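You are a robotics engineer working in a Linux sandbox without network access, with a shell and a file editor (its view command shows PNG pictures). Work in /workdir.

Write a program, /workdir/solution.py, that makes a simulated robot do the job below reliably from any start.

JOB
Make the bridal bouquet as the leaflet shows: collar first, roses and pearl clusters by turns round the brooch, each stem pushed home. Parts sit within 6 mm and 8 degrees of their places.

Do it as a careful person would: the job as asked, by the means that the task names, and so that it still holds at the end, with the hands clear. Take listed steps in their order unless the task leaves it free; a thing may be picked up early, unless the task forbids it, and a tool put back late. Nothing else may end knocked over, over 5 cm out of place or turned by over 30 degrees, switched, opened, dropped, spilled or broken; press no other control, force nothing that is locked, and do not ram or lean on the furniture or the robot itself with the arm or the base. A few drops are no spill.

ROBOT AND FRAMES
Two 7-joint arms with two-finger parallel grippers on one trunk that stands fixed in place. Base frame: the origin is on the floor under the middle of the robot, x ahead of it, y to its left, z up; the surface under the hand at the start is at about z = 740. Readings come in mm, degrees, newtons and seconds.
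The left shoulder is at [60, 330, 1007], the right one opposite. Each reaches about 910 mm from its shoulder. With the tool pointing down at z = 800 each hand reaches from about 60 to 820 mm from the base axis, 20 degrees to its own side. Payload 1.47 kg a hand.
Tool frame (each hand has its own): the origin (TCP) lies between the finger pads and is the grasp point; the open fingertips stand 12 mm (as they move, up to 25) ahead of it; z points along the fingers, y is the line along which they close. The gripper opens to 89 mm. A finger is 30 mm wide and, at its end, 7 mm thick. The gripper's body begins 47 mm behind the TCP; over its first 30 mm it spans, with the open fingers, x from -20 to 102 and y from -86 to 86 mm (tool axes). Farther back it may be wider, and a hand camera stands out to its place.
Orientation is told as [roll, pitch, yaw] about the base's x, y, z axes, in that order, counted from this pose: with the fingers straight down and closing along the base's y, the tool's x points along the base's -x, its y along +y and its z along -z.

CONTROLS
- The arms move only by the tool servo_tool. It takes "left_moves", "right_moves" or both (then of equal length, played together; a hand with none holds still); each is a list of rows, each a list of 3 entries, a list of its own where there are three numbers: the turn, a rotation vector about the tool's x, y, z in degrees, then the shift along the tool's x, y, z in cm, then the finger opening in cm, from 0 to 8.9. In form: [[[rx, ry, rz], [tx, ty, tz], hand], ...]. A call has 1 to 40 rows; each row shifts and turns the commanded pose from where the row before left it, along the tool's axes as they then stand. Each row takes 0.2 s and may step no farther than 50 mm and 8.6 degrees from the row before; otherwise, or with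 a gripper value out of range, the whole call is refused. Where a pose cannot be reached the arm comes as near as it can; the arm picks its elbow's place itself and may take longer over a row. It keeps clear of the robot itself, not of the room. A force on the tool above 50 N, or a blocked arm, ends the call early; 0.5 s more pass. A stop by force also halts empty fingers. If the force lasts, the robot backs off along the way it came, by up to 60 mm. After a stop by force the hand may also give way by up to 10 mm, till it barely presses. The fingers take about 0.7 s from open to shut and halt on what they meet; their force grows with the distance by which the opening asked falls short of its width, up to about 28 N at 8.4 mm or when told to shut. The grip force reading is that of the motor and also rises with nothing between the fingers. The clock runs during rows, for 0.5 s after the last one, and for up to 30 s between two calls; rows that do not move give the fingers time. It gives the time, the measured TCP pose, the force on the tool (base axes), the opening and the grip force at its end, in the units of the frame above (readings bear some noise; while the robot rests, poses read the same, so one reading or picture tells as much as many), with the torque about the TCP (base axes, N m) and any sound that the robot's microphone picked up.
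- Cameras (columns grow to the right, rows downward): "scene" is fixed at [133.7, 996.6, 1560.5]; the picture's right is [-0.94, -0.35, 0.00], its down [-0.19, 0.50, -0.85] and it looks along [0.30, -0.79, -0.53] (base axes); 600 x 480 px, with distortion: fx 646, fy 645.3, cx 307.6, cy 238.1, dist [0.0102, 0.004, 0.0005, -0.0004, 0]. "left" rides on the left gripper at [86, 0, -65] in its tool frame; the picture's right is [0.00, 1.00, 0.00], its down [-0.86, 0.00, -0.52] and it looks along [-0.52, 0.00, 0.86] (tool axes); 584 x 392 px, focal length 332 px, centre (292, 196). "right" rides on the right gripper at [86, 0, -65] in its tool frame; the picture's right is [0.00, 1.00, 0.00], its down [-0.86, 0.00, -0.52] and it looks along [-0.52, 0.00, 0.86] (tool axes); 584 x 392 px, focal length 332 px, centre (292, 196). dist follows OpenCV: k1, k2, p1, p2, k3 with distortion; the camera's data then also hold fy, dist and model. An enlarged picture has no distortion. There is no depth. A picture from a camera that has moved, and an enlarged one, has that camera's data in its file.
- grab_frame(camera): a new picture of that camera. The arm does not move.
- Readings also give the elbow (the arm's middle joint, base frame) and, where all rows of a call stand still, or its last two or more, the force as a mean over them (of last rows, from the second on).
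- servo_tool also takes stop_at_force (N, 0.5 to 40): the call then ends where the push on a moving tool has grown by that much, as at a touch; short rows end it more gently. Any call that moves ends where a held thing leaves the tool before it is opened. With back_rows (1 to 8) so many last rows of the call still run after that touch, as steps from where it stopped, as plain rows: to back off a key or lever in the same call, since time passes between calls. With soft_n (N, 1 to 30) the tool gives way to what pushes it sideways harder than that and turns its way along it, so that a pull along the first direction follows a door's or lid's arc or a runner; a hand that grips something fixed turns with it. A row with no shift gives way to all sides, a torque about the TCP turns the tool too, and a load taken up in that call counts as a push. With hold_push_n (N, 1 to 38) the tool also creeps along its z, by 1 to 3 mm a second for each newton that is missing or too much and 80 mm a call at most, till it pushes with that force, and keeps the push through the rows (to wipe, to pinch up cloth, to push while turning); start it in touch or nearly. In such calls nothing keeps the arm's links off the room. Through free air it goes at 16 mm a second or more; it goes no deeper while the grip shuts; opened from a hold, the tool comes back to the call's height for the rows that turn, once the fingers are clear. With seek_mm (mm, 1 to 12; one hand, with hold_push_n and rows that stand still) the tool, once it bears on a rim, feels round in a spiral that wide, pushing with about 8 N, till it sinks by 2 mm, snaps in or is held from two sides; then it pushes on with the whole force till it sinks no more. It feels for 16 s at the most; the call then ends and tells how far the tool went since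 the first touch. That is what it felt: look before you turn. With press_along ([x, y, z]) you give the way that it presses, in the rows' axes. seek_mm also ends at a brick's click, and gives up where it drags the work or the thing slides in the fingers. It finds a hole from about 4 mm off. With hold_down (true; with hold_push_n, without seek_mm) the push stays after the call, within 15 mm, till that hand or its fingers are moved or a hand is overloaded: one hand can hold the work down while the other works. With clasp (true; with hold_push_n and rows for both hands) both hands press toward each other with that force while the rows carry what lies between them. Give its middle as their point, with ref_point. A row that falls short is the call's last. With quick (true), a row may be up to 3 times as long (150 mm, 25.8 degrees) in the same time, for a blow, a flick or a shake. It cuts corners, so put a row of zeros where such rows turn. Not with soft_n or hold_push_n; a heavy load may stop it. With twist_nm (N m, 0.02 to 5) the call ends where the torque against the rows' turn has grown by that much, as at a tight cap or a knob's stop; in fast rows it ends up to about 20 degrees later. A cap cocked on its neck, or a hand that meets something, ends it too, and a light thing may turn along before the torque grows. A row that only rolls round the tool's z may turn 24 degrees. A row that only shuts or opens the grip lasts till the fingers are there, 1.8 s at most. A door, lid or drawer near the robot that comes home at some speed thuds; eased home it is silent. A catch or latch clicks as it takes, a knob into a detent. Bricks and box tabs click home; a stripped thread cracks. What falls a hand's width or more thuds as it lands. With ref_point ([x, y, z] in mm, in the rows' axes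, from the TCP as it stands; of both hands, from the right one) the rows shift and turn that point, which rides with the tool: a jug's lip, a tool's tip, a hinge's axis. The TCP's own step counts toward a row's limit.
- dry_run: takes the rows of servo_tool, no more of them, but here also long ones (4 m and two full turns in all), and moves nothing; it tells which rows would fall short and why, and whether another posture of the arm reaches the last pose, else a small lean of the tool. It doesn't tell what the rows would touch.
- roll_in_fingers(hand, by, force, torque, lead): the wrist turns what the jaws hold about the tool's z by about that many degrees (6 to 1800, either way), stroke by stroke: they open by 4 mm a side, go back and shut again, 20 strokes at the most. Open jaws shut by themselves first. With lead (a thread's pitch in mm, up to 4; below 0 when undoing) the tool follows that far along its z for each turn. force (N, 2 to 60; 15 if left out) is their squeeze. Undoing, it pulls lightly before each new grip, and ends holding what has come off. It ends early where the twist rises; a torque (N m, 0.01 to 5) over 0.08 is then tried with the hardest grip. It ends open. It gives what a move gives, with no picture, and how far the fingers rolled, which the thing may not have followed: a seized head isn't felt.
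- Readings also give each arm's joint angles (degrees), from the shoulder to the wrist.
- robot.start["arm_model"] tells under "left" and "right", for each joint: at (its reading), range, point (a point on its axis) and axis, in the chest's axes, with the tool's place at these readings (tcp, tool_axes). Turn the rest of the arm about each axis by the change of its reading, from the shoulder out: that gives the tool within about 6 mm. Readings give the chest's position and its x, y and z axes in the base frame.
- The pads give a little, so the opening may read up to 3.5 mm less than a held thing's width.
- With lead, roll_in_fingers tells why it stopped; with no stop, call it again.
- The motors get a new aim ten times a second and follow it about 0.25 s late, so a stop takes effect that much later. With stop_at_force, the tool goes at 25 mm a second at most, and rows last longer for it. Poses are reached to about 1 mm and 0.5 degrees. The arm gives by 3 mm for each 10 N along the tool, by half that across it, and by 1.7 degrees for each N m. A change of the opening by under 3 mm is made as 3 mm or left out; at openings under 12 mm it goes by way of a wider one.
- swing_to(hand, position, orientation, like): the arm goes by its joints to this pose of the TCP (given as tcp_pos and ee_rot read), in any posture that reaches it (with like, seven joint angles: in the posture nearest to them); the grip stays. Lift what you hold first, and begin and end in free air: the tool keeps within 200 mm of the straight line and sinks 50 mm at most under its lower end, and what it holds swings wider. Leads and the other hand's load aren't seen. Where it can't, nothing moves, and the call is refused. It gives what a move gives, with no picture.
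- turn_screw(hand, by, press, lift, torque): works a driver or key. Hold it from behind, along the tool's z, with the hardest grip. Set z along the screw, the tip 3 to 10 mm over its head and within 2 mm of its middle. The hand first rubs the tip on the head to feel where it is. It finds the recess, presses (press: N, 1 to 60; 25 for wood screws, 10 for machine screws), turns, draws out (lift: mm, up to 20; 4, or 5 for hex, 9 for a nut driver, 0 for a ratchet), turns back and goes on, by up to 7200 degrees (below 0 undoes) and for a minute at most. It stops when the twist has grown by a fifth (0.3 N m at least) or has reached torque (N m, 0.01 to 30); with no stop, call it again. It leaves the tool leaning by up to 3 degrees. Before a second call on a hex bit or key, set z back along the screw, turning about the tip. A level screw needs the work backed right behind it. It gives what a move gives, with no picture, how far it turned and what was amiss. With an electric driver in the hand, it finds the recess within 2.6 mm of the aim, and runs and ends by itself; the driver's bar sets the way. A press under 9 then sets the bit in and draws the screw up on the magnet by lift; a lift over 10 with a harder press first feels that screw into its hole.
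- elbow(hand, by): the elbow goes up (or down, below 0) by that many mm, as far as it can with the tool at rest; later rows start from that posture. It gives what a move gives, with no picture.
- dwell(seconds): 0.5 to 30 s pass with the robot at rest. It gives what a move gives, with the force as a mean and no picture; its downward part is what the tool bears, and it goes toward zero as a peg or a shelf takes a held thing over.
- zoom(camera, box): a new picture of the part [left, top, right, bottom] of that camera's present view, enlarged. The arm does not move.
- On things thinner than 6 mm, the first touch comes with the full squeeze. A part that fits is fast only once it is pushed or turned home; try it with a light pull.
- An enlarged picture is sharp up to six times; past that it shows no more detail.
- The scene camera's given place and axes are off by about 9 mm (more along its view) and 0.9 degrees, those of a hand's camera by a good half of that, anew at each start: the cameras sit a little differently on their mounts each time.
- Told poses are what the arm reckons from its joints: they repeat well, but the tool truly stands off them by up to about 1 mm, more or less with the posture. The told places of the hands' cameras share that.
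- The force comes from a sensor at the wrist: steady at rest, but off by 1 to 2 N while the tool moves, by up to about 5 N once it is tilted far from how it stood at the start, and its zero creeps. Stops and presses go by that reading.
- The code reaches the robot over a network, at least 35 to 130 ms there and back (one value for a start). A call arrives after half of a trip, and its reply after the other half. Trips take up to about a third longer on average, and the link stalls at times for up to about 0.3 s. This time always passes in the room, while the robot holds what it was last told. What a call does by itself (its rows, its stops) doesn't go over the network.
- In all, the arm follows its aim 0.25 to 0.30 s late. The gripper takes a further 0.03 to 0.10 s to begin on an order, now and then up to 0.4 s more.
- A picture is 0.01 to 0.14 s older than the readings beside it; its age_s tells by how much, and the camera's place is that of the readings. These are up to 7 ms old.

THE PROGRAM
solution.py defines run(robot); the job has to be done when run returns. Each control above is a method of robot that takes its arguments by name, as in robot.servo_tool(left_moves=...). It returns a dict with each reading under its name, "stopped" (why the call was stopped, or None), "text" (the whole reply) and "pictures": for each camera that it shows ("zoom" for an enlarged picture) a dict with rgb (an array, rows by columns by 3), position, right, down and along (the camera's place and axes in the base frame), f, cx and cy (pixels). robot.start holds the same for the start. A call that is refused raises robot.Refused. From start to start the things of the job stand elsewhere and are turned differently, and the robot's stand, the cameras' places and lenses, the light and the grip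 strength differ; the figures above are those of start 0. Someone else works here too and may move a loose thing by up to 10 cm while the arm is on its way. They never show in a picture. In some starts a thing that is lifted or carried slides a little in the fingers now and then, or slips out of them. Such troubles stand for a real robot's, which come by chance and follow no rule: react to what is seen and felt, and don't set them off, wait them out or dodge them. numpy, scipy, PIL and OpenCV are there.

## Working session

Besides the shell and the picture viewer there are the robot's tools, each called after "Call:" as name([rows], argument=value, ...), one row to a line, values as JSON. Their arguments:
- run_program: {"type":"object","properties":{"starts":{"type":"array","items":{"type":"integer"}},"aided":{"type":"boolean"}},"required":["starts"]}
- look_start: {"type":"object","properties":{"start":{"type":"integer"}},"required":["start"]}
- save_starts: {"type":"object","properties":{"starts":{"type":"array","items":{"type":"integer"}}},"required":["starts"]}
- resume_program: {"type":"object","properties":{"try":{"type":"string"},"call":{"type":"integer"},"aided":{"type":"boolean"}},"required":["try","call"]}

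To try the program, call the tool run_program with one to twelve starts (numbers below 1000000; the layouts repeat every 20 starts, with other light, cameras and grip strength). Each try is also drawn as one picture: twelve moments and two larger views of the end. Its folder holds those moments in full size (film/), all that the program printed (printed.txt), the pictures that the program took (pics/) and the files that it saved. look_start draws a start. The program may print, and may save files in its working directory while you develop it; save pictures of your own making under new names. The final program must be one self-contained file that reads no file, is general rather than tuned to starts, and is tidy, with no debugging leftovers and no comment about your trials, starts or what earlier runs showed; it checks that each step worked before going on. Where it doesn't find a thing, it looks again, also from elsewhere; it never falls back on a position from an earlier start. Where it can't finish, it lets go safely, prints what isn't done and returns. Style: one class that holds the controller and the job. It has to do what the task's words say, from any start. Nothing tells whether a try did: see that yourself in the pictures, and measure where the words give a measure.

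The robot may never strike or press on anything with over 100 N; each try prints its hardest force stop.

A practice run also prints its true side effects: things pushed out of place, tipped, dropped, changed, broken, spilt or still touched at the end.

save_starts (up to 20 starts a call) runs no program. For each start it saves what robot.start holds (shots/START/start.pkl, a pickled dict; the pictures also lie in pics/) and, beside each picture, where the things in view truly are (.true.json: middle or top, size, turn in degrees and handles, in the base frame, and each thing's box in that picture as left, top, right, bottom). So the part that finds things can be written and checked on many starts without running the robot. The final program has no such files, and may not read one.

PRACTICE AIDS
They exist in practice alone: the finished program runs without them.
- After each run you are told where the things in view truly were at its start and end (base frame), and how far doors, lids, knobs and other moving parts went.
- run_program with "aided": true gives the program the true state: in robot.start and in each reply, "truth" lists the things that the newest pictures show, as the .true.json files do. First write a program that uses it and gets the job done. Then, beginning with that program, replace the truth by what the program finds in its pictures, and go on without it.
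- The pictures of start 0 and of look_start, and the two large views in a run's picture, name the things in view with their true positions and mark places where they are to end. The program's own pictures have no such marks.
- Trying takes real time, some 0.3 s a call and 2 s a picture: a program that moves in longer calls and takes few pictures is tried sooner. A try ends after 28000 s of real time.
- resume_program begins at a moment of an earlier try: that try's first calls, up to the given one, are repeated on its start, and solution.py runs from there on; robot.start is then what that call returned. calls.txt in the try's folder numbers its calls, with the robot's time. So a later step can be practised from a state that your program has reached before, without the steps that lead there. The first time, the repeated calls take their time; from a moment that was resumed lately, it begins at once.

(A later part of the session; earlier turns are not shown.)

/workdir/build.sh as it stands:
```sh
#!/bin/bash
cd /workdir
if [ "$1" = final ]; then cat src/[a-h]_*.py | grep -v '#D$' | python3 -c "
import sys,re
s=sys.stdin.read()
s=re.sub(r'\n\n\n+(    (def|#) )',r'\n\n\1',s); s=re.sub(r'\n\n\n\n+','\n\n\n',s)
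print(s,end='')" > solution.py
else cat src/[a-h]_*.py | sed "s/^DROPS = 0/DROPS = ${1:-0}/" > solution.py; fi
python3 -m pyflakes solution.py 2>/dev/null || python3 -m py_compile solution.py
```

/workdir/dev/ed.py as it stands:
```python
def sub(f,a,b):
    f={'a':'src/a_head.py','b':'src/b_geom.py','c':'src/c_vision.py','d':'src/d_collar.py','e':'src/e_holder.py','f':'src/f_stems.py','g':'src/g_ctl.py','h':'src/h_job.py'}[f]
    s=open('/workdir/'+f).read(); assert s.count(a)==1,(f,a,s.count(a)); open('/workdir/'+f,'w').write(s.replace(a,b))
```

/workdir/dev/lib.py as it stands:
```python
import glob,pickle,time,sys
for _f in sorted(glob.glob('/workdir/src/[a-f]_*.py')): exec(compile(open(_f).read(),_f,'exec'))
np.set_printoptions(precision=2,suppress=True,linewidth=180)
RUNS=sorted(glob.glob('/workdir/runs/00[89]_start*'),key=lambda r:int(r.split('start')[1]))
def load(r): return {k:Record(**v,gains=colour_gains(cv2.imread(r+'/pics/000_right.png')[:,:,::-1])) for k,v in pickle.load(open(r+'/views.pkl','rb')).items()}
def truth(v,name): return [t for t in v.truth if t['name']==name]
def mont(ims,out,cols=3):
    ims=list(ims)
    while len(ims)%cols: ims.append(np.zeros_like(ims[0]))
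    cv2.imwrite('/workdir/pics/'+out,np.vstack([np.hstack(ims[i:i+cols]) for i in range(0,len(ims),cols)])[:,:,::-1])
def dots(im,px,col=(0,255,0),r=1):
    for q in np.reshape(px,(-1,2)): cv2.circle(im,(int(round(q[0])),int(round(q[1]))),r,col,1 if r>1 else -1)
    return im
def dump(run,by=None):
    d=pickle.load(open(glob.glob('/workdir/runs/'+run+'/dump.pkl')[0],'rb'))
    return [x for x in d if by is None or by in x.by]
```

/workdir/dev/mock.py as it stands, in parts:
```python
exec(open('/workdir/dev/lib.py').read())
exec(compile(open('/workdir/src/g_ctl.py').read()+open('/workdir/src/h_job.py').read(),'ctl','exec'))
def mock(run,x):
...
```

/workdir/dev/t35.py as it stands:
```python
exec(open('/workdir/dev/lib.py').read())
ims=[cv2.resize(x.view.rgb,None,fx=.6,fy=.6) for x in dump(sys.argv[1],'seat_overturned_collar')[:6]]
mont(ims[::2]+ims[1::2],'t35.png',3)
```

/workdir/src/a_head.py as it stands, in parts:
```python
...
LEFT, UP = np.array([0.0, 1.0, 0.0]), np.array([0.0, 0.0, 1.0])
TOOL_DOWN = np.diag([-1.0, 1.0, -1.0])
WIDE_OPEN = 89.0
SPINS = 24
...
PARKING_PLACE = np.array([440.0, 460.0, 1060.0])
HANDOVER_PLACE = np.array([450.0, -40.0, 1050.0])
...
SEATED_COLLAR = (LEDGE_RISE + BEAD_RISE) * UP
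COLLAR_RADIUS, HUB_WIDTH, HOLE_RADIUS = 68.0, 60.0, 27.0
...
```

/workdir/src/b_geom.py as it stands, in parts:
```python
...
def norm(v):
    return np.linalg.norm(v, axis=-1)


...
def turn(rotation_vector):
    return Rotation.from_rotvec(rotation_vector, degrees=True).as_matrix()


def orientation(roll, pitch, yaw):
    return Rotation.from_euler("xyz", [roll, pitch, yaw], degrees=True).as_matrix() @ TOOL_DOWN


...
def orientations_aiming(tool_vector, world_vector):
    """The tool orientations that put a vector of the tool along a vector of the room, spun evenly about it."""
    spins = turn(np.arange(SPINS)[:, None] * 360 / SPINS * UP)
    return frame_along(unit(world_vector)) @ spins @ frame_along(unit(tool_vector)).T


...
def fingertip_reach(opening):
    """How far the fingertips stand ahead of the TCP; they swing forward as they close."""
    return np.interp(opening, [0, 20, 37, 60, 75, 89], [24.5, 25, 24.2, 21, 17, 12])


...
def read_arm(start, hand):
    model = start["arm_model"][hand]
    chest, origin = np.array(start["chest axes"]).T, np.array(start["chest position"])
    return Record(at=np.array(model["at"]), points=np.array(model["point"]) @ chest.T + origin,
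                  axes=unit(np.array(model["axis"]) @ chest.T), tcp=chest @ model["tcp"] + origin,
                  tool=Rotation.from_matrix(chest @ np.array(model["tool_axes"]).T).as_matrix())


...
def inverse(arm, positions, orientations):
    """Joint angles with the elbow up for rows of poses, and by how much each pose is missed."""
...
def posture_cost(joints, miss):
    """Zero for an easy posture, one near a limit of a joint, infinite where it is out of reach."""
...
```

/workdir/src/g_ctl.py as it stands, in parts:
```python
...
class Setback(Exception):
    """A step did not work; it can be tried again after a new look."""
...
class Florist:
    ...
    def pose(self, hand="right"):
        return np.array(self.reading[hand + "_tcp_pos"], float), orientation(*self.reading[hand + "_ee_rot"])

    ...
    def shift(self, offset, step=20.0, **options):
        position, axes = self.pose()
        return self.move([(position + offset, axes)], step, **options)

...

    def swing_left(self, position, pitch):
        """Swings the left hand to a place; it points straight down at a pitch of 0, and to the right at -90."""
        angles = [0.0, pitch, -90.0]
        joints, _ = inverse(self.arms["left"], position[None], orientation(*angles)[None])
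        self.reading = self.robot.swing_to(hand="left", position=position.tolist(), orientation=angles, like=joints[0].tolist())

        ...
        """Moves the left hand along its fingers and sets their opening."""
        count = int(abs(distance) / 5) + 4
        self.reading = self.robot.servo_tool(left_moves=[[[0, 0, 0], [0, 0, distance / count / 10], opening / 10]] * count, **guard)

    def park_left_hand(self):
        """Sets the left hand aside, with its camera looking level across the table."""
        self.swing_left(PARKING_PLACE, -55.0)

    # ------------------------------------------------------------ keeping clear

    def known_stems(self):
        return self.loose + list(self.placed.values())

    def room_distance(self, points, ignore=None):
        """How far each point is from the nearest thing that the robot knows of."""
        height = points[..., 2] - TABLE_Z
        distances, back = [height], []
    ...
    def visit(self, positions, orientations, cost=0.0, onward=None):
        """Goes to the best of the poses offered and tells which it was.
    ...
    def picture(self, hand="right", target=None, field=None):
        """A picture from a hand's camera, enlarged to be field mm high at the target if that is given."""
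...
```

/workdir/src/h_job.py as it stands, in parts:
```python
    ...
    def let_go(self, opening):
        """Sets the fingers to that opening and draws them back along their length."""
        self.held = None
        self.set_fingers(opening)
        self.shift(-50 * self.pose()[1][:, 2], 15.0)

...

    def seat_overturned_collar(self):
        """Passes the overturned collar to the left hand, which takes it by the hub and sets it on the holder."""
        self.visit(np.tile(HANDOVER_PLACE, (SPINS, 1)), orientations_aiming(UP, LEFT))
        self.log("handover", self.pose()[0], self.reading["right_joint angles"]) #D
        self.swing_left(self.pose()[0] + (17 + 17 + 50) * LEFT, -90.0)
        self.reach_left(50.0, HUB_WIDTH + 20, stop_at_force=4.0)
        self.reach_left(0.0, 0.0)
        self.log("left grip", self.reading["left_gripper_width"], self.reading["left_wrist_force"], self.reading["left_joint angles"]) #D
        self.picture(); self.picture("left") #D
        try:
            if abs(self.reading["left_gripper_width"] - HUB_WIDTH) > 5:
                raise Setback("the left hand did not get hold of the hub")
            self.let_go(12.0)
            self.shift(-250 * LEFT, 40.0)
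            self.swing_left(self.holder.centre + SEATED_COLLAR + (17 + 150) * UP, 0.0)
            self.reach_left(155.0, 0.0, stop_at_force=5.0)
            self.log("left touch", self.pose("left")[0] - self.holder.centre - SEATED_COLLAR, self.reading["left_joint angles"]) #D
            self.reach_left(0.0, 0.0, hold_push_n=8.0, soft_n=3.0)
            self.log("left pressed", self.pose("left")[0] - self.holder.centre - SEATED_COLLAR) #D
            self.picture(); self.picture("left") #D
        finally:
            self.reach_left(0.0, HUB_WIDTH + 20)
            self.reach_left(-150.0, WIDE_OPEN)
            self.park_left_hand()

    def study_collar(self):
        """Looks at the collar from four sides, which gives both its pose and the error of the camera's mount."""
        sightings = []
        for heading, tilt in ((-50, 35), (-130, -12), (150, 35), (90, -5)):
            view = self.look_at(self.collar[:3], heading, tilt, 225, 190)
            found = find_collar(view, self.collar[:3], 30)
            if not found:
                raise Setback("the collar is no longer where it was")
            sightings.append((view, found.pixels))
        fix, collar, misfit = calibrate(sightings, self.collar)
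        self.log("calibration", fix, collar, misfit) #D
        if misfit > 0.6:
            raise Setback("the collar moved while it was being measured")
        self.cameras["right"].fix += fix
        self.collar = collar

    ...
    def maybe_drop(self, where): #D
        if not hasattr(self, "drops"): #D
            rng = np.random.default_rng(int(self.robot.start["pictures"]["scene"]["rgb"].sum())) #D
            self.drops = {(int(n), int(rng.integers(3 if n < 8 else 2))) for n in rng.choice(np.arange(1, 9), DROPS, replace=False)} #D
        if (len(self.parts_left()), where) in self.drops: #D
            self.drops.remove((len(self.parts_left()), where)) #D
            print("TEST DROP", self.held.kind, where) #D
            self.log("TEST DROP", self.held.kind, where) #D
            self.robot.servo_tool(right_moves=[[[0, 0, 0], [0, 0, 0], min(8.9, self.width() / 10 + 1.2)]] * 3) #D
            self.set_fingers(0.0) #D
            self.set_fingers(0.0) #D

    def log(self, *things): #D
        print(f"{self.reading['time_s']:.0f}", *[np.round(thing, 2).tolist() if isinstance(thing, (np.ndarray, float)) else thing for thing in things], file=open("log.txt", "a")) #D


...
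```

```bash
cd /workdir && cat > dev/t37.py <<'EOF'
exec(open('/workdir/dev/lib.py').read())
import json
st=pickle.load(open('/workdir/shots/1/start.pkl','rb')); arm=read_arm(st,'left')
print(st['arm_model']['left']['range'])
def best(centre, axis, lean, rise):
    held=-turn([0,lean,0])@UP
    o=orientations_aiming(held,axis); p=centre-21*o[:,:,2]
    j,m=inverse(arm,p+rise*axis,o); j2,m2=inverse(arm,p,o)
    j[:,0]*=-1; j2[:,0]*=-1
    c=posture_cost(j,m)+posture_cost(j2,m2); b=c.argmin(); 
    return c[b], j2[b], Rotation.from_matrix(o[b]@TOOL_DOWN).as_euler('xyz',degrees=True)
for lean in (25,-25,15,-15):
    print('lean',lean)
    for z in (1000,1050,1120): print(' handover',z,best(np.array([450,-23,z]),LEFT,lean,50))
    for n in range(20):
        t=json.load(open(glob.glob(f'/workdir/shots/{n}/pics/*scene*.true.json')[0]))['things']
        h=[x['centre'] for x in t if 'holder' in x['name']]
        if not h: continue
        print(' ',n,h[0][:2],*best(np.array([h[0][0],h[0][1],841.3]),UP,lean,100))
EOF
python3 dev/t37.py
```

```text
[[-175.0, 175.0], [-116.0, 118.0], [-175.0, 175.0], [-3.0, 181.0], [-175.0, 175.0], [-95.0, 178.0], [-175.0, 175.0]]
lean 25
 handover 1000 (np.float64(0.008373434079359615), array([-14.46,  11.4 ,   0.  , 118.1 ,  74.12,  81.89, -81.13]), array([ 67.09,  39.86, 146.6 ]))
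 handover 1050 (np.float64(0.0041163506043268875), array([-16.01,   2.  ,   0.  , 119.91,  72.89,  76.53, -86.82]), array([ 53.8 ,  51.71, 137.  ]))
 handover 1120 (np.float64(0.00018666331800956077), array([-17.71,  -7.  ,   0.  , 118.8 ,  70.61,  71.91, -89.89]), array([ 32.38,  61.1 , 119.03]))
  0 [565.0, -83.0] 0.0 [-30.75  41.49   0.    77.89  28.23  63.3   77.25] [   0.  -25. -120.]
  1 [514.0, -160.0] 0.0 [-39.21  41.78   0.    78.07  29.01  59.36  84.35] [   0.  -25. -120.]
  2 [509.0, -136.0] 0.0 [-37.22  43.77   0.    73.44  26.71  68.69  71.05] [   0.  -25. -135.]
  3 [527.0, -262.0] 0.0 [ -55.78   49.52    0.     68.39  -22.96   45.   -125.32] [  0. -25. -15.]
  4 [418.0, -116.0] 0.0 [-43.69  42.08   0.    73.85  17.1   83.02  38.73] [  0. -25. 180.]
  5 [493.0, -194.0] 0.0 [-42.75  43.12   0.    76.11  28.95  58.4   87.84] [   0.  -25. -120.]
  6 [598.0, -107.0] 0.0 [-31.76  44.74   0.    73.72  28.72  57.39  91.91] [   0.  -25. -105.]
  7 [490.0, -205.0] 0.0 [-43.61  44.33   0.    74.16  28.74  58.69  89.04] [   0.  -25. -120.]
  8 [529.0, -215.0] 0.0 [-43.02  46.99   0.    70.87  27.78  53.2  102.9 ] [   0.  -25. -105.]
  9 [375.0, -50.0] 0.0 [-42.22  26.47   0.    98.95  17.15  74.33  34.65] [  0. -25. 180.]
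  10 [473.0, -84.0] 0.0 [-36.78  42.02   0.    74.38  19.68  80.28  45.54] [   0.  -25. -165.]
  11 [466.0, -107.0] 0.0 [-37.96  38.23   0.    81.65  24.37  71.7   57.82] [   0.  -25. -150.]
  12 [460.0, -78.0] 0.0 [-37.14  38.82   0.    79.73  19.93  78.16  45.11] [   0.  -25. -165.]
  13 [384.0, -161.0] 0.0 [-47.57  38.55   0.    80.79  22.96  74.08  53.56] [   0.  -25. -165.]
  14 [531.0, -232.0] 0.0 [-45.7   45.37   0.    75.17  25.22  43.87 119.74] [  0. -25. -90.]
  15 [476.0, -131.0] 0.0 [-38.95  43.35   0.    73.21  24.18  74.36  60.08] [   0.  -25. -150.]
  16 [570.0, -154.0] 0.0 [-36.61  45.36   0.    73.08  28.54  55.36  96.42] [   0.  -25. -105.]
  17 [522.0, -45.0] 0.0 [-30.24  40.98   0.    76.62  22.17  76.47  52.3 ] [   0.  -25. -150.]
  18 [487.0, -56.0] 0.0 [-34.01  40.95   0.    76.02  18.87  80.56  42.98] [   0.  -25. -165.]
  19 [500.0, -133.0] 0.0 [-37.58  41.68   0.    76.96  27.03  67.27  70.65] [   0.  -25. -135.]
lean -25
 handover 1000 (np.float64(0.008373434079359728), array([-14.46,  11.4 ,   0.  , 118.1 ,  74.12,  81.89,  98.87]), array([-67.09, -39.86, -33.4 ]))
 handover 1050 (np.float64(0.004116350604326928), array([-16.01,   2.  ,   0.  , 119.91,  72.89,  76.53,  93.18]), array([-53.8 , -51.71, -43.  ]))
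 handover 1120 (np.float64(0.0001866633180095435), array([-17.71,  -7.  ,   0.  , 118.8 ,  70.61,  71.91,  90.11]), array([-32.38, -61.1 , -60.97]))
  0 [565.0, -83.0] 0.0 [-45.45  32.82   0.    94.39 -31.67  44.43  81.74] [   0.   25. -165.]
  1 [514.0, -160.0] 0.0 [-52.4   33.95   0.    93.31 -30.64  41.05  73.7 ] [  0.  25. 180.]
  2 [509.0, -136.0] 0.0 [-51.1   30.     0.    99.69 -31.92  38.45  74.32] [  0.  25. 180.]
  3 [527.0, -262.0] 0.0 [-49.42  46.66   0.    74.56  17.55  37.28 -37.59] [ -0.  25. 105.]
  4 [418.0, -116.0] 0.0 [-57.18  18.62   0.   116.22 -36.43  36.71  85.16] [  0.  25. 180.]
  5 [493.0, -194.0] 0.0 [-56.08  36.94   0.    88.15 -30.05  44.43  75.86] [  0.  25. 180.]
  6 [598.0, -107.0] 0.0 [-43.21  36.89   0.    89.42 -27.83  38.27  62.91] [  0.  25. 180.]
  7 [490.0, -205.0] 0.0 [-56.96  38.44   0.    85.62 -29.67  45.69  76.02] [  0.  25. 180.]
  8 [529.0, -215.0] 0.0 [-54.83  44.78   0.    75.25 -27.52  48.36  71.21] [  0.  25. 180.]
  9 [375.0, -50.0] 0.0 [-59.07   9.21   0.   127.69 -37.25  42.17 101.91] [   0.   25. -165.]
  10 [473.0, -84.0] 0.0 [-52.24  22.65   0.   109.44 -34.69  43.2   91.92] [   0.   25. -165.]
  11 [466.0, -107.0] 0.0 [-52.31  21.78   0.   112.09 -35.18  35.46  79.4 ] [  0.  25. 180.]
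  12 [460.0, -78.0] 0.0 [-52.89  20.57   0.   112.44 -35.24  42.72  93.27] [   0.   25. -165.]
  13 [384.0, -161.0] 0.0 [-63.26  22.4    0.   110.15 -35.    41.13  88.72] [  0.  25. 180.]
  14 [531.0, -232.0] 0.0 [-55.69  48.45   0.    68.93 -26.65  51.06  70.52] [  0.  25. 180.]
  15 [476.0, -131.0] 0.0 [-53.25  25.95   0.   105.75 -33.66  37.65  78.3 ] [  0.  25. 180.]
  16 [570.0, -154.0] 0.0 [-48.26  39.8    0.    84.16 -27.94  42.29  66.86] [  0.  25. 180.]
  17 [522.0, -45.0] 0.0 [-45.36  22.95   0.   109.6  -34.91  39.92  86.02] [   0.   25. -165.]
  18 [487.0, -56.0] 0.0 [-48.93  20.46   0.   112.95 -35.57  40.72  90.09] [   0.   25. -165.]
  19 [500.0, -133.0] 0.0 [-51.55  28.64   0.   101.77 -32.49  38.02  75.4 ] [  0.  25. 180.]
lean 15
 handover 1000 (np.float64(0.14966299741220782), array([-12.7 ,  12.31,   0.  , 123.81,  84.56,  84.91, -75.05]), array([ 81.5 ,  28.88, 162.81]))
 handover 1050 (np.float64(0.12885581975386554), array([-13.61,   3.9 ,   0.  , 124.34,  83.42,  81.26, -81.48]), array([ 75.49,  43.08, 159.25]))
 handover 1120 (np.float64(0.09882826849377027), array([-14.62,  -4.61,   0.  , 122.32,  81.56,  77.94, -85.15]), array([ 65.85,  56.77, 151.81]))
  0 [565.0, -83.0] 0.0 [-34.15  40.76   0.    77.38  17.03  61.83  86.05] [   0.  -15. -120.]
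  1 [514.0, -160.0] 0.0 [-42.33  42.35   0.    75.16  16.93  60.31  94.17] [   0.  -15. -120.]
  2 [509.0, -136.0] 0.0 [-40.77  41.68   0.    75.4   16.55  64.99  78.45] [  -0.  -15. -135.]
  3 [527.0, -262.0] 1.1585009711816796 [-49.95  54.78   0.    56.2    7.64  55.61 151.36] [  0. -15. -75.]
  4 [418.0, -116.0] 0.0 [-46.71  34.25   0.    85.89  11.52  70.64  41.84] [  0. -15. 180.]
  5 [493.0, -194.0] 0.0 [-45.72  44.33   0.    72.01  16.63  60.56  97.89] [   0.  -15. -120.]
  6 [598.0, -107.0] 0.0 [-35.4   43.16   0.    75.08  15.14  53.91 117.28] [  0. -15. -90.]
  7 [490.0, -205.0] 0.0 [-47.34  42.19   0.    76.54  15.66  54.14 113.91] [   0.  -15. -105.]
  8 [529.0, -215.0] 0.012159338150566464 [-46.27  47.52   0.    68.18  12.78  54.03 129.67] [  0. -15. -90.]
  9 [375.0, -50.0] 0.0 [-45.45  19.82   0.   108.13  11.92  63.21  39.01] [  0. -15. 180.]
  10 [473.0, -84.0] 0.0 [-41.    38.06   0.    79.48  10.17  74.14  37.2 ] [  0. -15. 180.]
  11 [466.0, -107.0] 0.0 [-42.93  40.36   0.    75.72  10.5   75.26  39.23] [  0. -15. 180.]
  12 [460.0, -78.0] 0.0 [-41.41  35.09   0.    84.35  10.36  72.2   37.22] [  0. -15. 180.]
  13 [384.0, -161.0] 0.0 [-51.81  36.69   0.    82.11  12.42  71.04  46.73] [  0. -15. 180.]
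  14 [531.0, -232.0] 0.13836285179707544 [ -52.7    50.34    0.     63.56  -11.18   54.64 -136.75] [  0. -15. -15.]
  15 [476.0, -131.0] 0.0 [-42.99  42.76   0.    72.26  13.23  73.49  53.25] [   0.  -15. -165.]
  16 [570.0, -154.0] 0.0 [-40.1   44.64   0.    72.8   14.24  53.62 122.51] [  0. -15. -90.]
  17 [522.0, -45.0] 0.0 [-35.46  41.45   0.    73.66   8.85  77.34  32.56] [  0. -15. 180.]
  18 [487.0, -56.0] 0.0 [-38.22  36.54   0.    81.89   9.61  73.68  34.52] [  0. -15. 180.]
  19 [500.0, -133.0] 0.0 [-41.15  39.67   0.    78.77  16.76  63.6   78.37] [  -0.  -15. -135.]
lean -15
 handover 1000 (np.float64(0.14966299741220773), array([-12.7 ,  12.31,   0.  , 123.81,  84.56,  84.91, 104.95]), array([-81.5 , -28.88, -17.19]))
 handover 1050 (np.float64(0.12885581975386554), array([-13.61,   3.9 ,   0.  , 124.34,  83.42,  81.26,  98.52]), array([-75.49, -43.08, -20.75]))
 handover 1120 (np.float64(0.09882826849377022), array([-14.62,  -4.61,   0.  , 122.32,  81.56,  77.94,  94.85]), array([-65.85, -56.77, -28.19]))
  0 [565.0, -83.0] 0.0 [-42.19  32.87   0.    92.8  -14.48  44.02  51.71] [  0.  15. 180.]
  1 [514.0, -160.0] 0.0 [-50.66  37.04   0.    85.53 -15.41  48.83  59.96] [  0.  15. 180.]
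  2 [509.0, -136.0] 0.0 [-49.47  32.8    0.    92.52 -15.89  45.91  59.67] [  0.  15. 180.]
  3 [527.0, -262.0] 0.3341871649669329 [-52.27  53.15   0.    59.47  -2.35  52.52   8.45] [  0.  15. 135.]
  4 [418.0, -116.0] 0.0 [-55.11  20.3    0.   111.54 -18.87  41.    68.62] [  0.  15. 180.]
  5 [493.0, -194.0] 0.0 [-54.13  40.06   0.    80.32 -15.49  51.72  62.91] [  0.  15. 180.]
  6 [598.0, -107.0] 0.0 [-42.    41.06   0.    79.29 -13.23  49.15  49.74] [  0.  15. 180.]
  7 [490.0, -205.0] 0.0 [-54.96  41.67   0.    77.58 -15.38  53.    63.4 ] [  0.  15. 180.]
  8 [529.0, -215.0] 0.0 [-47.38  45.19   0.    72.86   9.17  48.95 -32.87] [  0.  15. 105.]
  9 [375.0, -50.0] 0.0 [-54.35   7.29   0.   129.67 -20.96  36.    70.61] [  0.  15. 180.]
  10 [473.0, -84.0] 0.0 [-48.44  21.67   0.   109.91 -17.65  39.68  61.19] [  0.  15. 180.]
  11 [466.0, -107.0] 0.0 [-50.62  23.91   0.   106.4  -17.6   41.39  63.02] [  0.  15. 180.]
  12 [460.0, -78.0] 0.0 [-48.99  19.49   0.   113.11 -18.14  38.84  62.3 ] [  0.  15. 180.]
  13 [384.0, -161.0] 0.0 [-60.79  23.81   0.   105.93 -18.84  44.37  73.62] [  0.  15. 180.]
  14 [531.0, -232.0] 0.00013146563760851404 [-50.44  47.22   0.    69.86  -1.88  47.99   6.5 ] [  0.  15. 135.]
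  15 [476.0, -131.0] 0.0 [-51.49  28.27   0.    99.6  -16.97  43.92  62.9 ] [  0.  15. 180.]
  16 [570.0, -154.0] 0.0 [-46.74  44.07   0.    73.95 -13.76  52.38  54.23] [  0.  15. 180.]
  17 [522.0, -45.0] 0.0 [-41.96  22.72   0.   108.73 -16.17  38.4   53.75] [  0.  15. 180.]
  18 [487.0, -56.0] 0.0 [-45.25  19.8    0.   112.89 -17.4   37.92  58.13] [  0.  15. 180.]
  19 [500.0, -133.0] 0.0 [-49.9   31.29   0.    94.92 -16.2   45.15  60.48] [  0.  15. 180.]
```

```bash
cd /workdir && cat > dev/e50.py <<'EOF'
exec(open('/workdir/dev/ed.py').read())
import re
s=open('/workdir/src/g_ctl.py').read()
a=s.index('    def swing_left'); b=s.index('    # ------------------------------------------------------------ keeping clear')
s=s[:a]+'''    def swing_left(self, positions, orientations, offset=0.0):
        """Swings the left hand to the easiest of the poses offered, but for an offset."""
        best = posture_cost(*inverse(self.arms["left"], positions, orientations)).argmin()
        position, axes = positions[best] + offset, orientations[best]
        joints, _ = inverse(self.arms["left"], position[None], axes[None])
        angles = Rotation.from_matrix(axes @ TOOL_DOWN).as_euler("xyz", degrees=True)
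        self.reading = self.robot.swing_to(hand="left", position=position.tolist(), orientation=angles.tolist(),
                                           like=joints[0].tolist())

    def shift_left(self, offset, opening, **guard):
        count = int(norm(offset) / 5) + 4
        row = [[0, 0, 0], (offset @ self.pose("left")[1] / count / 10).tolist(), opening / 10]
        self.reading = self.robot.servo_tool(left_moves=[row] * count, **guard)

    def park_left_hand(self):
        """Sets the left hand aside, with its camera looking level across the table."""
        self.swing_left(PARKING_PLACE[None], orientation(0, -55, -90)[None])

'''+s[b:]
open('/workdir/src/g_ctl.py','w').write(s)
s=open('/workdir/src/h_job.py').read()
a=s.index('    def seat_overturned_collar'); b=s.index('    def study_collar')
s=s[:a]+'''    def seat_overturned_collar(self):
        """Passes the overturned collar to the left hand, which takes it by the hub and sets it on the holder."""
        def bring_left_hand(centre, axis, gap, opening):
            # The hand leans against the collar's axis, or it would not reach as far as the holder.
            orientations = orientations_aiming(-turn([0, 25, 0]) @ UP, axis)
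            self.swing_left(centre - fingertip_reach(HUB_WIDTH) * orientations[:, :, 2], orientations, gap * axis)
            self.log("left swung", self.pose("left")[0], self.reading["left_ee_rot"], self.reading["left_joint angles"]) #D
            self.shift_left(-gap * axis, opening, stop_at_force=5.0)
            self.log("left in", self.pose("left")[0] + 21 * self.pose("left")[1][:, 2] - centre, self.reading["stopped"], self.reading["left_wrist_force"]) #D

        self.visit(np.tile(HANDOVER_PLACE, (SPINS, 1)), orientations_aiming(self.held.axis, LEFT))
        self.log("handover", self.pose()[0], self.reading["right_joint angles"]) #D
        try:
            bring_left_hand(self.pose()[0] + self.pose()[1] @ self.held.centre, LEFT, 60.0, HUB_WIDTH + 20)
            self.shift_left(0 * UP, 0.0)
            self.log("left grip", self.reading["left_gripper_width"], self.reading["left_wrist_force"], self.reading["left_joint angles"]) #D
            self.picture(); self.picture("left") #D
            if abs(self.reading["left_gripper_width"] - HUB_WIDTH) > 5:
                raise Setback("the left hand did not get hold of the hub")
            self.let_go(12.0)
            self.shift(-120 * LEFT, 40.0)
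            self.visit(np.tile(self.holder.centre + [-60, -300, 230], (SPINS, 1)), orientations_aiming(UP, -UP))
            self.picture(); self.picture("left") #D
            bring_left_hand(self.holder.centre + SEATED_COLLAR, UP, 140.0, 0.0)
            self.shift_left(0 * UP, 0.0, hold_push_n=8.0, soft_n=3.0, press_along=(-UP @ self.pose("left")[1]).tolist())
            self.log("left pressed", self.pose("left")[0] + 21 * self.pose("left")[1][:, 2] - self.holder.centre - SEATED_COLLAR) #D
            self.picture(); self.picture("left") #D
        finally:
            self.shift_left(0 * UP, HUB_WIDTH + 20)
            self.shift_left(-140 * self.pose("left")[1][:, 2], WIDE_OPEN)
            self.park_left_hand()

'''+s[b:]
s=s.replace('int(self.robot.start["pictures"]["scene"]["rgb"].sum())','int(self.cameras["right"].rgb.sum())')
open('/workdir/src/h_job.py','w').write(s)
EOF
python3 dev/e50.py && ./build.sh
```

```text
(no output)
```

Call:
resume_program(try="019_start1", call=37, aided=true)

```text
start 1: the program ran to its end; ended at 403 s after 433 calls; force stops 0; side effects: none; picture: runs/028_start1/film.png
truly, at the start (base frame, mm): bouquet holder middle [514.0, -160.0, 799.0], turned -37.0 degrees; pearl collar middle [524.0, -471.0, 758.0], turned 26.0 degrees; satin rose middle [444.0, 129.0, 788.0], turned -90.0 degrees; pearl cluster middle [369.0, 65.0, 791.0], turned -90.0 degrees; satin rose middle [444.0, -1.0, 788.0], turned -90.0 degrees; pearl cluster middle [444.0, 66.0, 791.0], turned -90.0 degrees; satin rose middle [370.0, -1.0, 788.0], turned -90.0 degrees; pearl cluster middle [369.0, 130.0, 791.0], turned -90.0 degrees; diamond brooch middle [522.0, 64.0, 797.0], turned -90.0 degrees; stem stand middle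 [445.0, 65.0, 753.0], turned -90.0 degrees; collar stand middle [512.0, -373.0, 745.0], turned -65.0 degrees; bouquet leaflet middle [799.0, 56.0, 873.0], turned -103.0 degrees
truly, at the end (base frame, mm): bouquet holder middle [513.0, -160.0, 799.0], turned -37.0 degrees; pearl collar middle [513.0, -159.0, 839.0], turned 61.0 degrees; satin rose middle [444.0, 129.0, 788.0], turned -90.0 degrees; pearl cluster middle [369.0, 65.0, 791.0], turned -90.0 degrees; satin rose middle [444.0, -1.0, 788.0], turned -90.0 degrees; pearl cluster middle [444.0, 66.0, 791.0], turned -90.0 degrees; satin rose middle [370.0, -1.0, 788.0], turned -90.0 degrees; pearl cluster middle [369.0, 130.0, 791.0], turned -90.0 degrees; diamond brooch middle [522.0, 64.0, 797.0], turned -90.0 degrees; stem stand middle [445.0, 65.0, 753.0], turned -90.0 degrees; bouquet leaflet middle [799.0, 56.0, 873.0], turned -103.0 degrees; collar stand middle [512.0, -373.0, 745.0], turned -65.0 degrees
Setback with the collar: the collar does not sit on the holder.
Setback with the collar: the collar is nowhere to be seen.
Setback with the collar: the collar is nowhere to be seen.
Setback with the collar: the collar is nowhere to be seen.
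Setback with the collar: the collar is nowhere to be seen.
Setback with the collar: the collar is nowhere to be seen.
Setback with the collar: the collar is nowhere to be seen.
Not done: collar, rose, rose, rose, pearl cluster, pearl cluster, pearl cluster, brooch.
```

```bash
cd /workdir && cut -c1-220 runs/028_start1/log.txt | head -60; python3 dev/t35.py 028_start1
```

```text
56 holder [513.64, -161.55, 823.3] 23.31 0.58 [0.64, 0.45, 0.0]
83   stem rose [444.0, -3.5, 819.0] [0.0, 0.0, 1.0] 0.89
83   stem rose [444.0, 130.0, 819.0] [0.0, 0.0, 1.0] 0.86
83   stem rose [367.5, -3.5, 819.0] [0.0, 0.0, 1.0] 0.85
83   stem brooch [523.5, 64.0, 843.0] [0.0, 0.0, 1.0] 0.77
83   stem pearl cluster [444.0, 65.5, 818.0] [0.0, 0.0, 1.0] 0.66
83   stem pearl cluster [366.0, 64.0, 818.0] [0.0, 0.0, 1.0] 0.62
83   stem pearl cluster [366.0, 130.0, 818.0] [0.0, 0.0, 1.0] 0.61
99 in hole [0.3, 0.3, -15.4] [0.0, -0.1, 0.4]
104 lifted [-3.0, 4.5, -7.0]
106 holder [514.24, -156.3, 823.3] 23.13 0.38 [0.61, 5.25, 0.0]
111 handover [450.2, -39.6, 1049.9] [32.6, -0.6, -25.2, 137.1, 95.0, 84.8, -121.4]
115 left swung [454.2, 56.3, 1057.2] [53.7, 51.7, 136.7] [-6.4, -0.1, 13.9, 121.9, 68.7, 83.6, -89.3]
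118 left in [0.16, 0.08, 0.33] None [-0.1, 0.6, 0.8]
121 left grip 58.4 [-0.2, 0.6, 1.1] [-1.8, 2.1, 18.0, 119.9, 72.3, 76.2, -86.7]
133 left swung [520.5, -149.9, 1000.8] [0.2, -25.0, -135.1] [37.9, 46.4, -1.4, 46.8, 25.8, 90.3, 81.2]
140 left in [-1.5, -2.84, 4.48] stopped in row 32 (left hand): the force on the tool changed by as much as was asked; the commanded pose now lies on the row's line, as far along as the tool got [0.9, -2.4, -0.7]
141 left pressed [-1.32, -3.46, 2.1]
157 holder [513.67, -160.08, 823.3] 23.34 0.56 [-0.57, -3.78, 0.0]
157 collar check [-0.32, 1.21, 6.3, 0.27, 0.37, -3.31]
157 SETBACK collar the collar does not sit on the holder
161 holder [512.46, -160.38, 823.3] 23.26 0.54 [-1.21, -0.3, 0.0]
198 SETBACK collar the collar is nowhere to be seen
202 holder [513.07, -160.94, 823.3] 23.26 0.58 [0.6, -0.56, 0.0]
237 SETBACK collar the collar is nowhere to be seen
241 holder [513.29, -160.57, 823.3] 23.2 0.59 [0.22, 0.37, 0.0]
278 SETBACK collar the collar is nowhere to be seen
283 holder [513.41, -161.0, 823.3] 23.37 0.6 [0.12, -0.42, 0.0]
316 SETBACK collar the collar is nowhere to be seen
320 holder [513.15, -160.18, 823.3] 23.26 0.62 [-0.26, 0.82, 0.0]
360 SETBACK collar the collar is nowhere to be seen
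363 holder [513.55, -161.86, 823.3] 23.28 0.58 [0.4, -1.69, 0.0]
400 SETBACK collar the collar is nowhere to be seen
```

View /workdir/pics/t35.png

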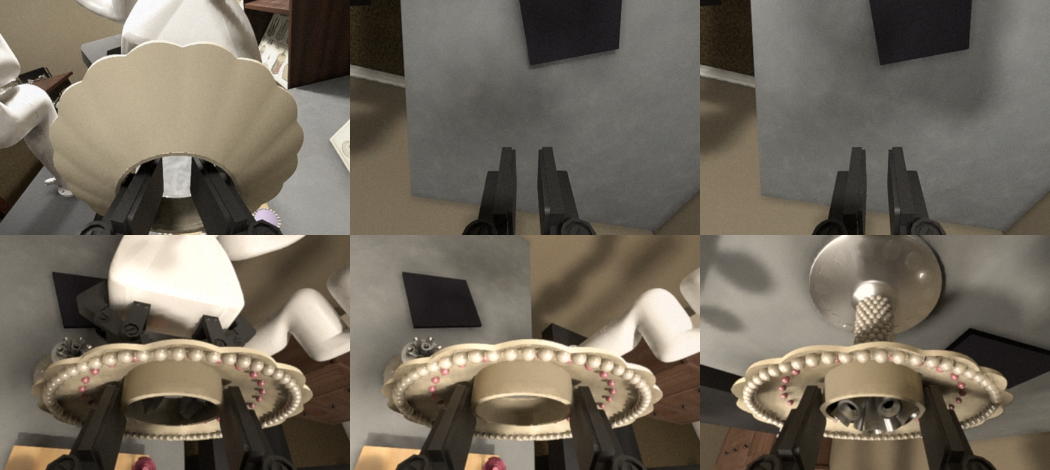

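```bash
cd /workdir && cat src/c_vision.py src/e_holder.py
```

```text
# ---------------------------------------------------------------- pictures

def read_view(shot):
    return Record(rgb=shot["rgb"], position=np.array(shot["position"], float), focal=shot["f"],
                  axes=np.column_stack([shot["right"], shot["down"], shot["along"]]),
                  centre=np.array([shot["cx"], shot["cy"]]) - 0.5)


def corrected(view, fix):
    """The view with its camera shifted and turned by fix, along the camera's own axes."""
    return Record(**{**vars(view), "position": view.position + view.axes @ fix[:3], "axes": view.axes @ turn(fix[3:])})


def in_tool_frame(view, position, axes):
    return Record(**{**vars(view), "position": (view.position - position) @ axes, "axes": axes.T @ view.axes})


def project(view, points):
    local = (points - view.position) @ view.axes
    return view.centre + view.focal * local[..., :2] / np.maximum(local[..., 2:], 1.0)


def rays(view, pixels):
    flat = (np.asarray(pixels, float) - view.centre) / view.focal
    return unit(np.concatenate([flat, np.ones_like(flat[..., :1])], -1) @ view.axes.T)


def on_plane(view, pixels, point, normal=UP):
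    ray = rays(view, pixels)
    return view.position + ray * ((point - view.position) @ normal / (ray @ normal))[..., None]


def in_picture(view, points):
    pixels = project(view, points)
    return np.all((pixels > 15) & (pixels < np.array(view.rgb.shape[1::-1]) - 15), -1)


def pixels_per_mm(view, point):
    return view.focal / max((point - view.position) @ view.axes[:, 2], 30.0)


def sample(image, pixels, outside=0.0):
    return map_coordinates(image, [pixels[..., 1], pixels[..., 0]], order=1, cval=outside)


def blur(image, sigma):
    return cv2.GaussianBlur(image, (0, 0), max(sigma, 0.5))


def disc(diameter):
    size = 2 * int(diameter / 2) + 1
    return cv2.getStructuringElement(cv2.MORPH_ELLIPSE, (size, size))


def colour_gains(rgb):
    """The gains that take a camera's colour cast away, from a picture that shows much of the grey table."""
    colours = np.log(blur(rgb.astype(np.float32), 3)[::4, ::4].reshape(-1, 3) + 1)
    colours = colours[(colours[:, 1] > np.log(60)) & (colours.max(1) < np.log(240))]
    casts = colours[:, 1:2] - colours
    for _ in range(3):
        casts = casts[np.argsort(norm(casts - np.median(casts, 0)))[:len(casts) * 2 // 3]]
    return np.exp(np.median(casts, 0))


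def tints(view, sigma=0.8):
    """Red, green and blue on a log scale: their differences do not depend on the light's strength."""
    return np.log(blur(view.rgb.astype(np.float32), sigma) * view.gains.astype(np.float32) + 16).transpose(2, 0, 1)


def outline(circles, count):
    """Points on circles that are given as (centre, axis, radius), and the way along each circle there."""
    points = np.array([circle(centre, axis, radius, count) for centre, axis, radius in circles])
    return points.reshape(-1, 3), unit(np.roll(points, 1, 1) - np.roll(points, -1, 1)).reshape(-1, 3)


def edge_meter(view, near, width):
    """A function that tells how well an outline, set at each of some centres, lies on edges of the picture."""
    sigma = max(width * pixels_per_mm(view, near), 0.8)
    light = blur(np.log(view.rgb.mean(2).astype(np.float32) + 20), sigma)
    slopes = [cv2.Sobel(light, -1, *order) * sigma / 2 for order in ((1, 0), (0, 1))]

    def meter(shape, centres):
        points = centres[..., None, :] + shape[0]
        pixels = project(view, points)
        along = unit(project(view, points + 0.1 * shape[1]) - pixels + 1e-9)
        right, down = (sample(slope, pixels) for slope in slopes)
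        across = np.abs(right * along[..., 1] - down * along[..., 0])
        beside = np.abs(right * along[..., 0] + down * along[..., 1])
        return np.mean((across - beside) / np.sqrt(across + beside + 0.05), -1)
    return meter


def peaks(places, scores, apart, count):
    """The best few places that lie apart from each other."""
    found = []
    for _ in range(count):
        found.append(places[scores.argmax()])
        scores = np.where(norm(places - found[-1]) < apart, -np.inf, scores)
    return found


# ---------------------------------------------------------------- the holder
# Sockets 0 to 5 go round it; socket 6 is the one in the middle.

def socket_axes(yaw, tilt=SOCKET_TILT):
    return np.vstack([direction(yaw + 60 * np.arange(6), tilt), UP])


def body_outline():
    return outline([((3 - HOLDER_HEIGHT) * UP, UP, HOLDER_FOOT_RADIUS)] * 2 + [(LEDGE_RISE * UP, UP, LEDGE_RADIUS)], 36)


def mouths_outline(yaw):
    return outline([(SOCKET_MOUTH * axis, axis, radius) for axis in socket_axes(yaw) for radius in MOUTH_RADII], 18)


def holder_bodies(view, near, reach):
    """The likeliest places of the bare holder in a picture taken from afar."""
    centres, meter, shape = grid(near, reach, 3.0), edge_meter(view, near, 1.5), body_outline()
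    return peaks(centres, np.concatenate([meter(shape, part) for part in np.array_split(centres, 20)]), 40, 3)


def find_sockets(view, near, reach, yaws):
    """The holder within reach of a place, fitted to the mouths of its sockets, with the score of the fit."""
    centres, meter = grid(near, reach, 1.0), edge_meter(view, near, 0.5)
    scores = np.array([meter(mouths_outline(yaw), centres) for yaw in yaws])
    meter = edge_meter(view, near, 0.25)
    line = unit(near + 30 * UP - view.position)

    def misfit(guess):
        x, y, yaw, farther = guess
        return 1e-4 * farther ** 2 - meter(mouths_outline(yaw), np.array([x, y, near[2]]) + farther * line)

    fits = []
    for yaw, in peaks(yaws[:, None], scores.max(1), 10, 4):
        start = np.array([*centres[scores[yaws == yaw].argmax()][:2], yaw, 0.0])
        fits.append(minimize(misfit, start, method="Nelder-Mead",
                             options={"initial_simplex": start + np.eye(5, 4, -1) * [0.5, 0.5, 1.5, 3], "xatol": 0.05}))
    fit = min(fits, key=lambda fit: fit.fun)
    return Record(centre=np.append(fit.x[:2], near[2]), yaw=fit.x[2], score=-fit.fun)


def mouths_offset(view, holder, balls):
    """How far the sockets stand off their known place, across the line of sight, and the score of that fit.

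    Only those parts of the mouths count that face the camera and that none of the balls hides.
    """
    points, ways = mouths_outline(holder.yaw)
    sights = unit(view.position - holder.centre - points)
    facing = np.sum(sights * np.repeat(socket_axes(holder.yaw), len(points) // 7, 0), 1) > 0.45
    seen = facing & in_picture(view, holder.centre + points) & ~hidden(view.position, holder.centre + points, balls)
    if seen.sum() < 36:
        return np.zeros(3), 0.0
    offsets = grid(np.zeros(3), 3, 0.2) @ frame_along(sights[-1]).T
    scores = edge_meter(view, holder.centre, 0.25)((points[seen], ways[seen]), holder.centre + offsets)
    return offsets[scores.argmax()], scores.max()


def seated_stem(holder, socket, kind, droop=0.0):
    """A stem that is home in a socket. Once let go, it droops outwards a little."""
    axis = socket_axes(holder.yaw)[socket]
    return make_stem(kind, holder.centre + (SOCKET_MOUTH - SOCKET_DEPTH) * axis,
                     socket_axes(holder.yaw, SOCKET_TILT + droop)[socket], SOCKET_DEPTH)
```

```bash
cd /workdir && cat src/f_stems.py
```

```text
# ---------------------------------------------------------------- the stems and their stand

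def find_stand(views, near, reach):
    """The wooden stand as a box, or None; near is level with its top."""
    places = grid(near, reach, 2.0)
    wooden, possible = 0, 0
    for view in views:
        red, green, blue = tints(view, 1.5)
        wood = (red - blue > 0.22) & (green - blue > 0.6 * (red - green)) & (red > np.median(red) - 0.1)
        glare = view.rgb[..., 0] > 240
        wooden = wooden + sample(wood.astype(np.float32), project(view, places))
        possible = possible + sample((wood | glare).astype(np.float32), project(view, places))
    mask = ((wooden > 0.5) & (possible > len(views) / 2)).astype(np.uint8).reshape(int(np.sqrt(len(places))), -1)
    mask = cv2.morphologyEx(mask, cv2.MORPH_OPEN, disc(3))
    labels = (cv2.connectedComponents(cv2.dilate(mask, disc(7)))[1] * mask).ravel()
    areas = np.bincount(labels, mask.ravel()) * 2.0 ** 2
    if areas.max() < 110 ** 2:
        return None
    middle, size, angle = cv2.minAreaRect(places[labels == areas.argmax(), :2].astype(np.float32))
    return Record(centre=np.array([*middle, TABLE_Z + STAND_HEIGHT / 2]), axes=turn(angle * UP),
                  half_size=np.array([size[0] + 2, size[1] + 2, STAND_HEIGHT]) / 2)


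def with_signs(view, near):
    """The view with maps, from 0 to 1, of where it shows a green shaft and where each kind of head."""
    scale = pixels_per_mm(view, near)
    red, green, blue = tints(view, 0.6 * scale)
    thin = disc(2.5 * STEM_WIDTH * scale)
    darker = cv2.morphologyEx(red, cv2.MORPH_BLACKHAT, thin)
    greener = cv2.morphologyEx(green - red, cv2.MORPH_TOPHAT, thin)
    greenness = np.minimum(green - red, green - blue)
    line = np.maximum(ramp(darker, 0.3, 0.9), ramp(greener, 0.04, 0.16) * ramp(darker, 0.0, 0.2))
    shaft = np.maximum(line * ramp(greenness, -0.15, -0.04), ramp(greenness, 0.06, 0.2))
    rosy = ramp(np.minimum(red - green - np.maximum(green - blue, 0), 2 * (red - blue)), 0.04, 0.16)
    relief = np.abs(blur(green, 0.6 * scale) - blur(green, 2 * scale))
    pale = ramp(blue - red, -0.42, -0.27) * (1 - rosy) * ramp(green - np.median(green), -0.9, -0.5)
    gem = np.maximum(ramp(blue - green, 0.05, 0.12), view.rgb[..., 2] > 235)
    heads = {"rose": rosy, "pearl cluster": ramp(relief, 0.01, 0.05) * pale * (1 - ramp(blue - green, 0.05, 0.12)),
             "brooch": np.maximum(ramp(relief, 0.005, 0.02), gem) * (1 - rosy)}
    patch = disc(30 * scale).astype(np.float32)
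    return Record(**vars(view), scale=scale, greenness=greenness, shaft=blur(shaft, 0.7 * scale),
                  heads={kind: cv2.filter2D(sign.astype(np.float32), -1, patch / patch.sum()) for kind, sign in heads.items()})


def blank_out(view, stem, with_head):
    """Wipes a stem that is accounted for from the maps of a view."""
    foot, head = map(tuple, project(view, np.array([stem.tip + stem.sunk * stem.axis, stem.head])).round().astype(int).tolist())
    scale = pixels_per_mm(view, stem.head)
    for signs in (view.shaft, view.greenness):
        cv2.line(signs, foot, head, 0.0, int(2 * STEM_WIDTH * scale) + 1)
    if with_head:
        for signs in view.heads.values():
            cv2.circle(signs, head, int((KINDS[stem.kind].radius + 6) * scale), 0.0, -1)


def stem_scores(views, kind, tips, axes, sunk=0.0):
    """How well rows of stems, each sunk in a hole by so much, fit the pictures: from 0 to 1."""
    size = KINDS[kind]
    along = np.append(np.arange(sunk + 3, size.length - size.radius, 3.0), [sunk - 5, sunk - 8])
    points, middles = tips[:, None] + along[:, None] * axes[:, None], tips + size.length * axes
    shaft, seen, beyond, head = 0.3, 0.5, 0.0, 0.0
    for view in views:
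        pixels, middle = project(view, points), project(view, middles)
        visible = ramp(norm(pixels[:, :-2] - middle[:, None]) / view.scale - size.radius, 0, 5)
        values = sample(view.shaft, pixels)
        shaft, seen = shaft + (values[:, :-2] * visible).sum(1), seen + visible.sum(1)
        beyond = beyond + values[:, -2:].mean(1) / len(views)
        head = head + sample(view.heads[kind], middle) / len(views)
    return head * (0.1 + 0.9 * shaft / seen) * (1 - 0.5 * beyond)


def stem_score(views, stem):
    return stem_scores(views, stem.kind, stem.tip[None], stem.axis[None], stem.sunk)[0]


def standing_guesses(views, kinds, stand):
    tips = grid(stand.centre + (STAND_HEIGHT / 2 - STAND_HOLE_DEPTH) * UP, norm(stand.half_size), 1.5)
    tips = tips[box_distance(tips, stand.centre, stand.axes, stand.half_size - [8, 8, 0]) < 0]
    return [make_stem(kind, tip, UP, STAND_HOLE_DEPTH) for kind in kinds
            for tip in peaks(tips, stem_scores(views, kind, tips, UP[None], STAND_HOLE_DEPTH), 25, 6)]


def green_lines(view):
    """The two end pixels of each long, plainly green patch."""
    _, labels, stats, _ = cv2.connectedComponentsWithStats((view.greenness > 0.12).astype(np.uint8))
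    for label in np.nonzero(stats[:, 4] > 40 * view.scale ** 2)[0][1:]:
        pixels = np.argwhere(labels == label)[:, ::-1]
        middle = pixels.mean(0)
        way = np.linalg.svd(pixels - middle, full_matrices=False)[2][0]
        along = (pixels - middle) @ way
        if 20 * view.scale < np.ptp(along) < 130 * view.scale:
            yield middle + np.outer([along.min(), along.max()], way)


def lying_guesses(views, kinds):
    """For each green line and each kind of stem: the best way for it to lie, at whatever height."""
    heights, rises = (values.ravel() for values in np.meshgrid(TABLE_Z + np.arange(1.0, 150, 3), np.arange(-78.0, 45, 3)))
    for view in views:
        for ends in green_lines(view):
            for first, second in (rays(view, ends), rays(view, ends[::-1])):
                tips = view.position + np.outer((heights - view.position[2]) / first[2], first)
                axes = unit(view.position + np.outer((heights + rises - view.position[2]) / second[2], second) - tips)
                for kind in kinds:
                    above = tips[:, 2] + KINDS[kind].length * axes[:, 2] > TABLE_Z + 5
                    best = np.argmax(stem_scores(views, kind, tips, axes) * above)
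                    yield make_stem(kind, tips[best], axes[best])


def refined(views, stem):
    """The stem, moved a little so that it fits the pictures best."""
    side = frame_along(stem.axis)[:, :2]

    def moved(change):
        return make_stem(stem.kind, stem.tip + change[:3], unit(stem.axis + side @ change[3:] / 50))

    return moved(minimize(lambda change: -stem_score(views, moved(change)), np.zeros(5), method="Nelder-Mead",
                          options={"initial_simplex": 1.5 * np.eye(6, 5, -1), "xatol": 0.2}).x)


def find_stems(views, near, stand, known):
    """The stems that some pictures of one place show, besides those that are known to be there."""
    views = [with_signs(view, near) for view in views]
    for view, stem in product(views, known):
        blank_out(view, stem, True)
    wanted = Counter(ORDER) - Counter(stem.kind for stem in known)
    guesses = list(lying_guesses(views, wanted)) + standing_guesses(views, wanted, stand)
    found = []
    while True:
        guesses = [guess for guess in guesses
                   if wanted[guess.kind] and all(norm(guess.head - stem.head) > 26 for stem in known + found)]
        scores = [stem_score(views, guess) for guess in guesses]
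        if max(scores, default=0) < LEAST_STEM_SCORE:
            return found
        best = guesses[np.argmax(scores)]
        found.append(best if best.sunk else refined(views, best))
        found[-1].score = max(scores) #D
        wanted[best.kind] -= 1
        for view in views:
            blank_out(view, found[-1], False)


def stray_spots(view, near, known):
    """The places, level with near, where a picture shows something green that is none of the known stems."""
    view = with_signs(view, near)
    for stem in known:
        blank_out(view, stem, False)
    return sorted((on_plane(view, ends.mean(0), near) for ends in green_lines(view)), key=lambda spot: norm(spot - near))


def sight_shaft(views, stem, doubt):
    """Where close pictures show the shaft expected within about doubt of stem: rays to its tip and to a higher point.

    The pictures are from one place relative to the stem. Green that is not in all of them lies behind it.
    """
    size, eye = KINDS[stem.kind], views[0].position
    side = unit(np.cross(stem.axis, eye - stem.tip))
    along, across = np.arange(-25, size.length - size.radius, 0.5), np.arange(-30, 30.1, 0.25)
    strip = 1.0
    for view in views:
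        red, green, blue = tints(view, 0.25 * pixels_per_mm(view, stem.tip))
        greenness = ramp(np.minimum(green - 0.7 * red - 0.3 * blue, green - blue), 0.06, 0.16)
        strip = np.minimum(strip, sample(greenness, project(view, stem.tip + along[:, None, None] * stem.axis + across[:, None] * side)))
    ridge = 2 * cv2.blur(strip, (17, 1)) - 2 * cv2.blur(strip, (35, 1))
    ends = grid(np.zeros(3), 25, 1.0)[:, :2]
    lines = np.linspace(ends[:, 0], ends[:, 1], len(along), axis=1)
    columns = np.round((lines - across[0]) / 0.25).astype(int)
    strengths = np.maximum(ridge[np.arange(len(along)), columns], 0).sum(1)
    line = lines[np.argmax(strengths / (1 + (norm(ends) / doubt) ** 2))]
    for _ in range(3):
        weights = strip * (np.abs(across - line[:, None]) < 3.8)
        widths, middles = weights.sum(1) * 0.25, weights @ across / np.maximum(weights.sum(1), 1e-6)
        full = np.abs(widths - np.median(np.append(widths[widths > 3], STEM_WIDTH))) < 0.6
        if full.sum() < 24:
            return None
        line = np.polyval(np.polyfit(along[full], middles[full], 1), along)
    middle = int(np.median(np.nonzero(full)[0]))
    gaps = np.nonzero(widths[:middle] < 1.0)[0]
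    if len(gaps) == 0:
        return None
    rows = [gaps[-1], np.nonzero(full)[0][-1]]
    points = stem.tip + along[rows, None] * stem.axis + line[rows, None] * side
    if not in_picture(views[0], points[0]):
        return None
    # Seen from behind, the edge of the shaft's end stands out beyond its middle.
    slant = np.radians(angle_between(stem.axis, eye - stem.tip))
    points[0] += unit(points[1] - points[0]) * 1.7 * np.cos(slant) ** 2 / max(np.sin(slant), 0.25)
    return Record(position=eye, rays=unit(points - eye))


def sighting_misses(sighting, stem, shift=0.0):
    """By how much a stem misses a sighting: sideways at the tip, sideways higher up, and lengthways."""
    normal = unit(np.cross(*sighting.rays))
    tip = stem.tip - sighting.position - shift
    return np.array([tip @ normal, (tip + 50 * stem.axis) @ normal, tip @ np.cross(normal, sighting.rays[0])])


def fit_held_stem(expected, own, others, shift, shift_doubt):
    """The held stem from sightings in the tool frame, by the hand's own camera and by the other one.

    The other camera may stand off its told place by a shift, which is fitted too. Each of its
    sightings comes with the tool's axes at that time.
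    """
    side = frame_along(expected.axis)[:, :2]

    def moved(change):
        return make_stem(expected.kind, expected.tip + change[:3], unit(expected.axis + side @ change[3:5] / 50))

    def misses(change):
        stem = moved(change)
        parts = [sighting_misses(sighting, stem) / [0.35, 0.35, 0.5] for sighting in own]
        parts += [sighting_misses(sighting, stem, change[5:] @ axes) / [0.4, 0.4, 0.7] for sighting, axes in others]
        return np.concatenate(parts + [(stem.head - expected.head) / 6, change[3:5] / 20, (change[5:] - shift) / shift_doubt])

    fit = least_squares(misses, np.append(np.zeros(5), shift))
    spread = np.linalg.inv(fit.jac.T @ fit.jac)
    return Record(stem=moved(fit.x), shift=fit.x[5:], misfit=np.abs(fit.fun).max(),
                  doubt=np.sqrt(np.trace(side.T @ spread[:3, :3] @ side)))
```

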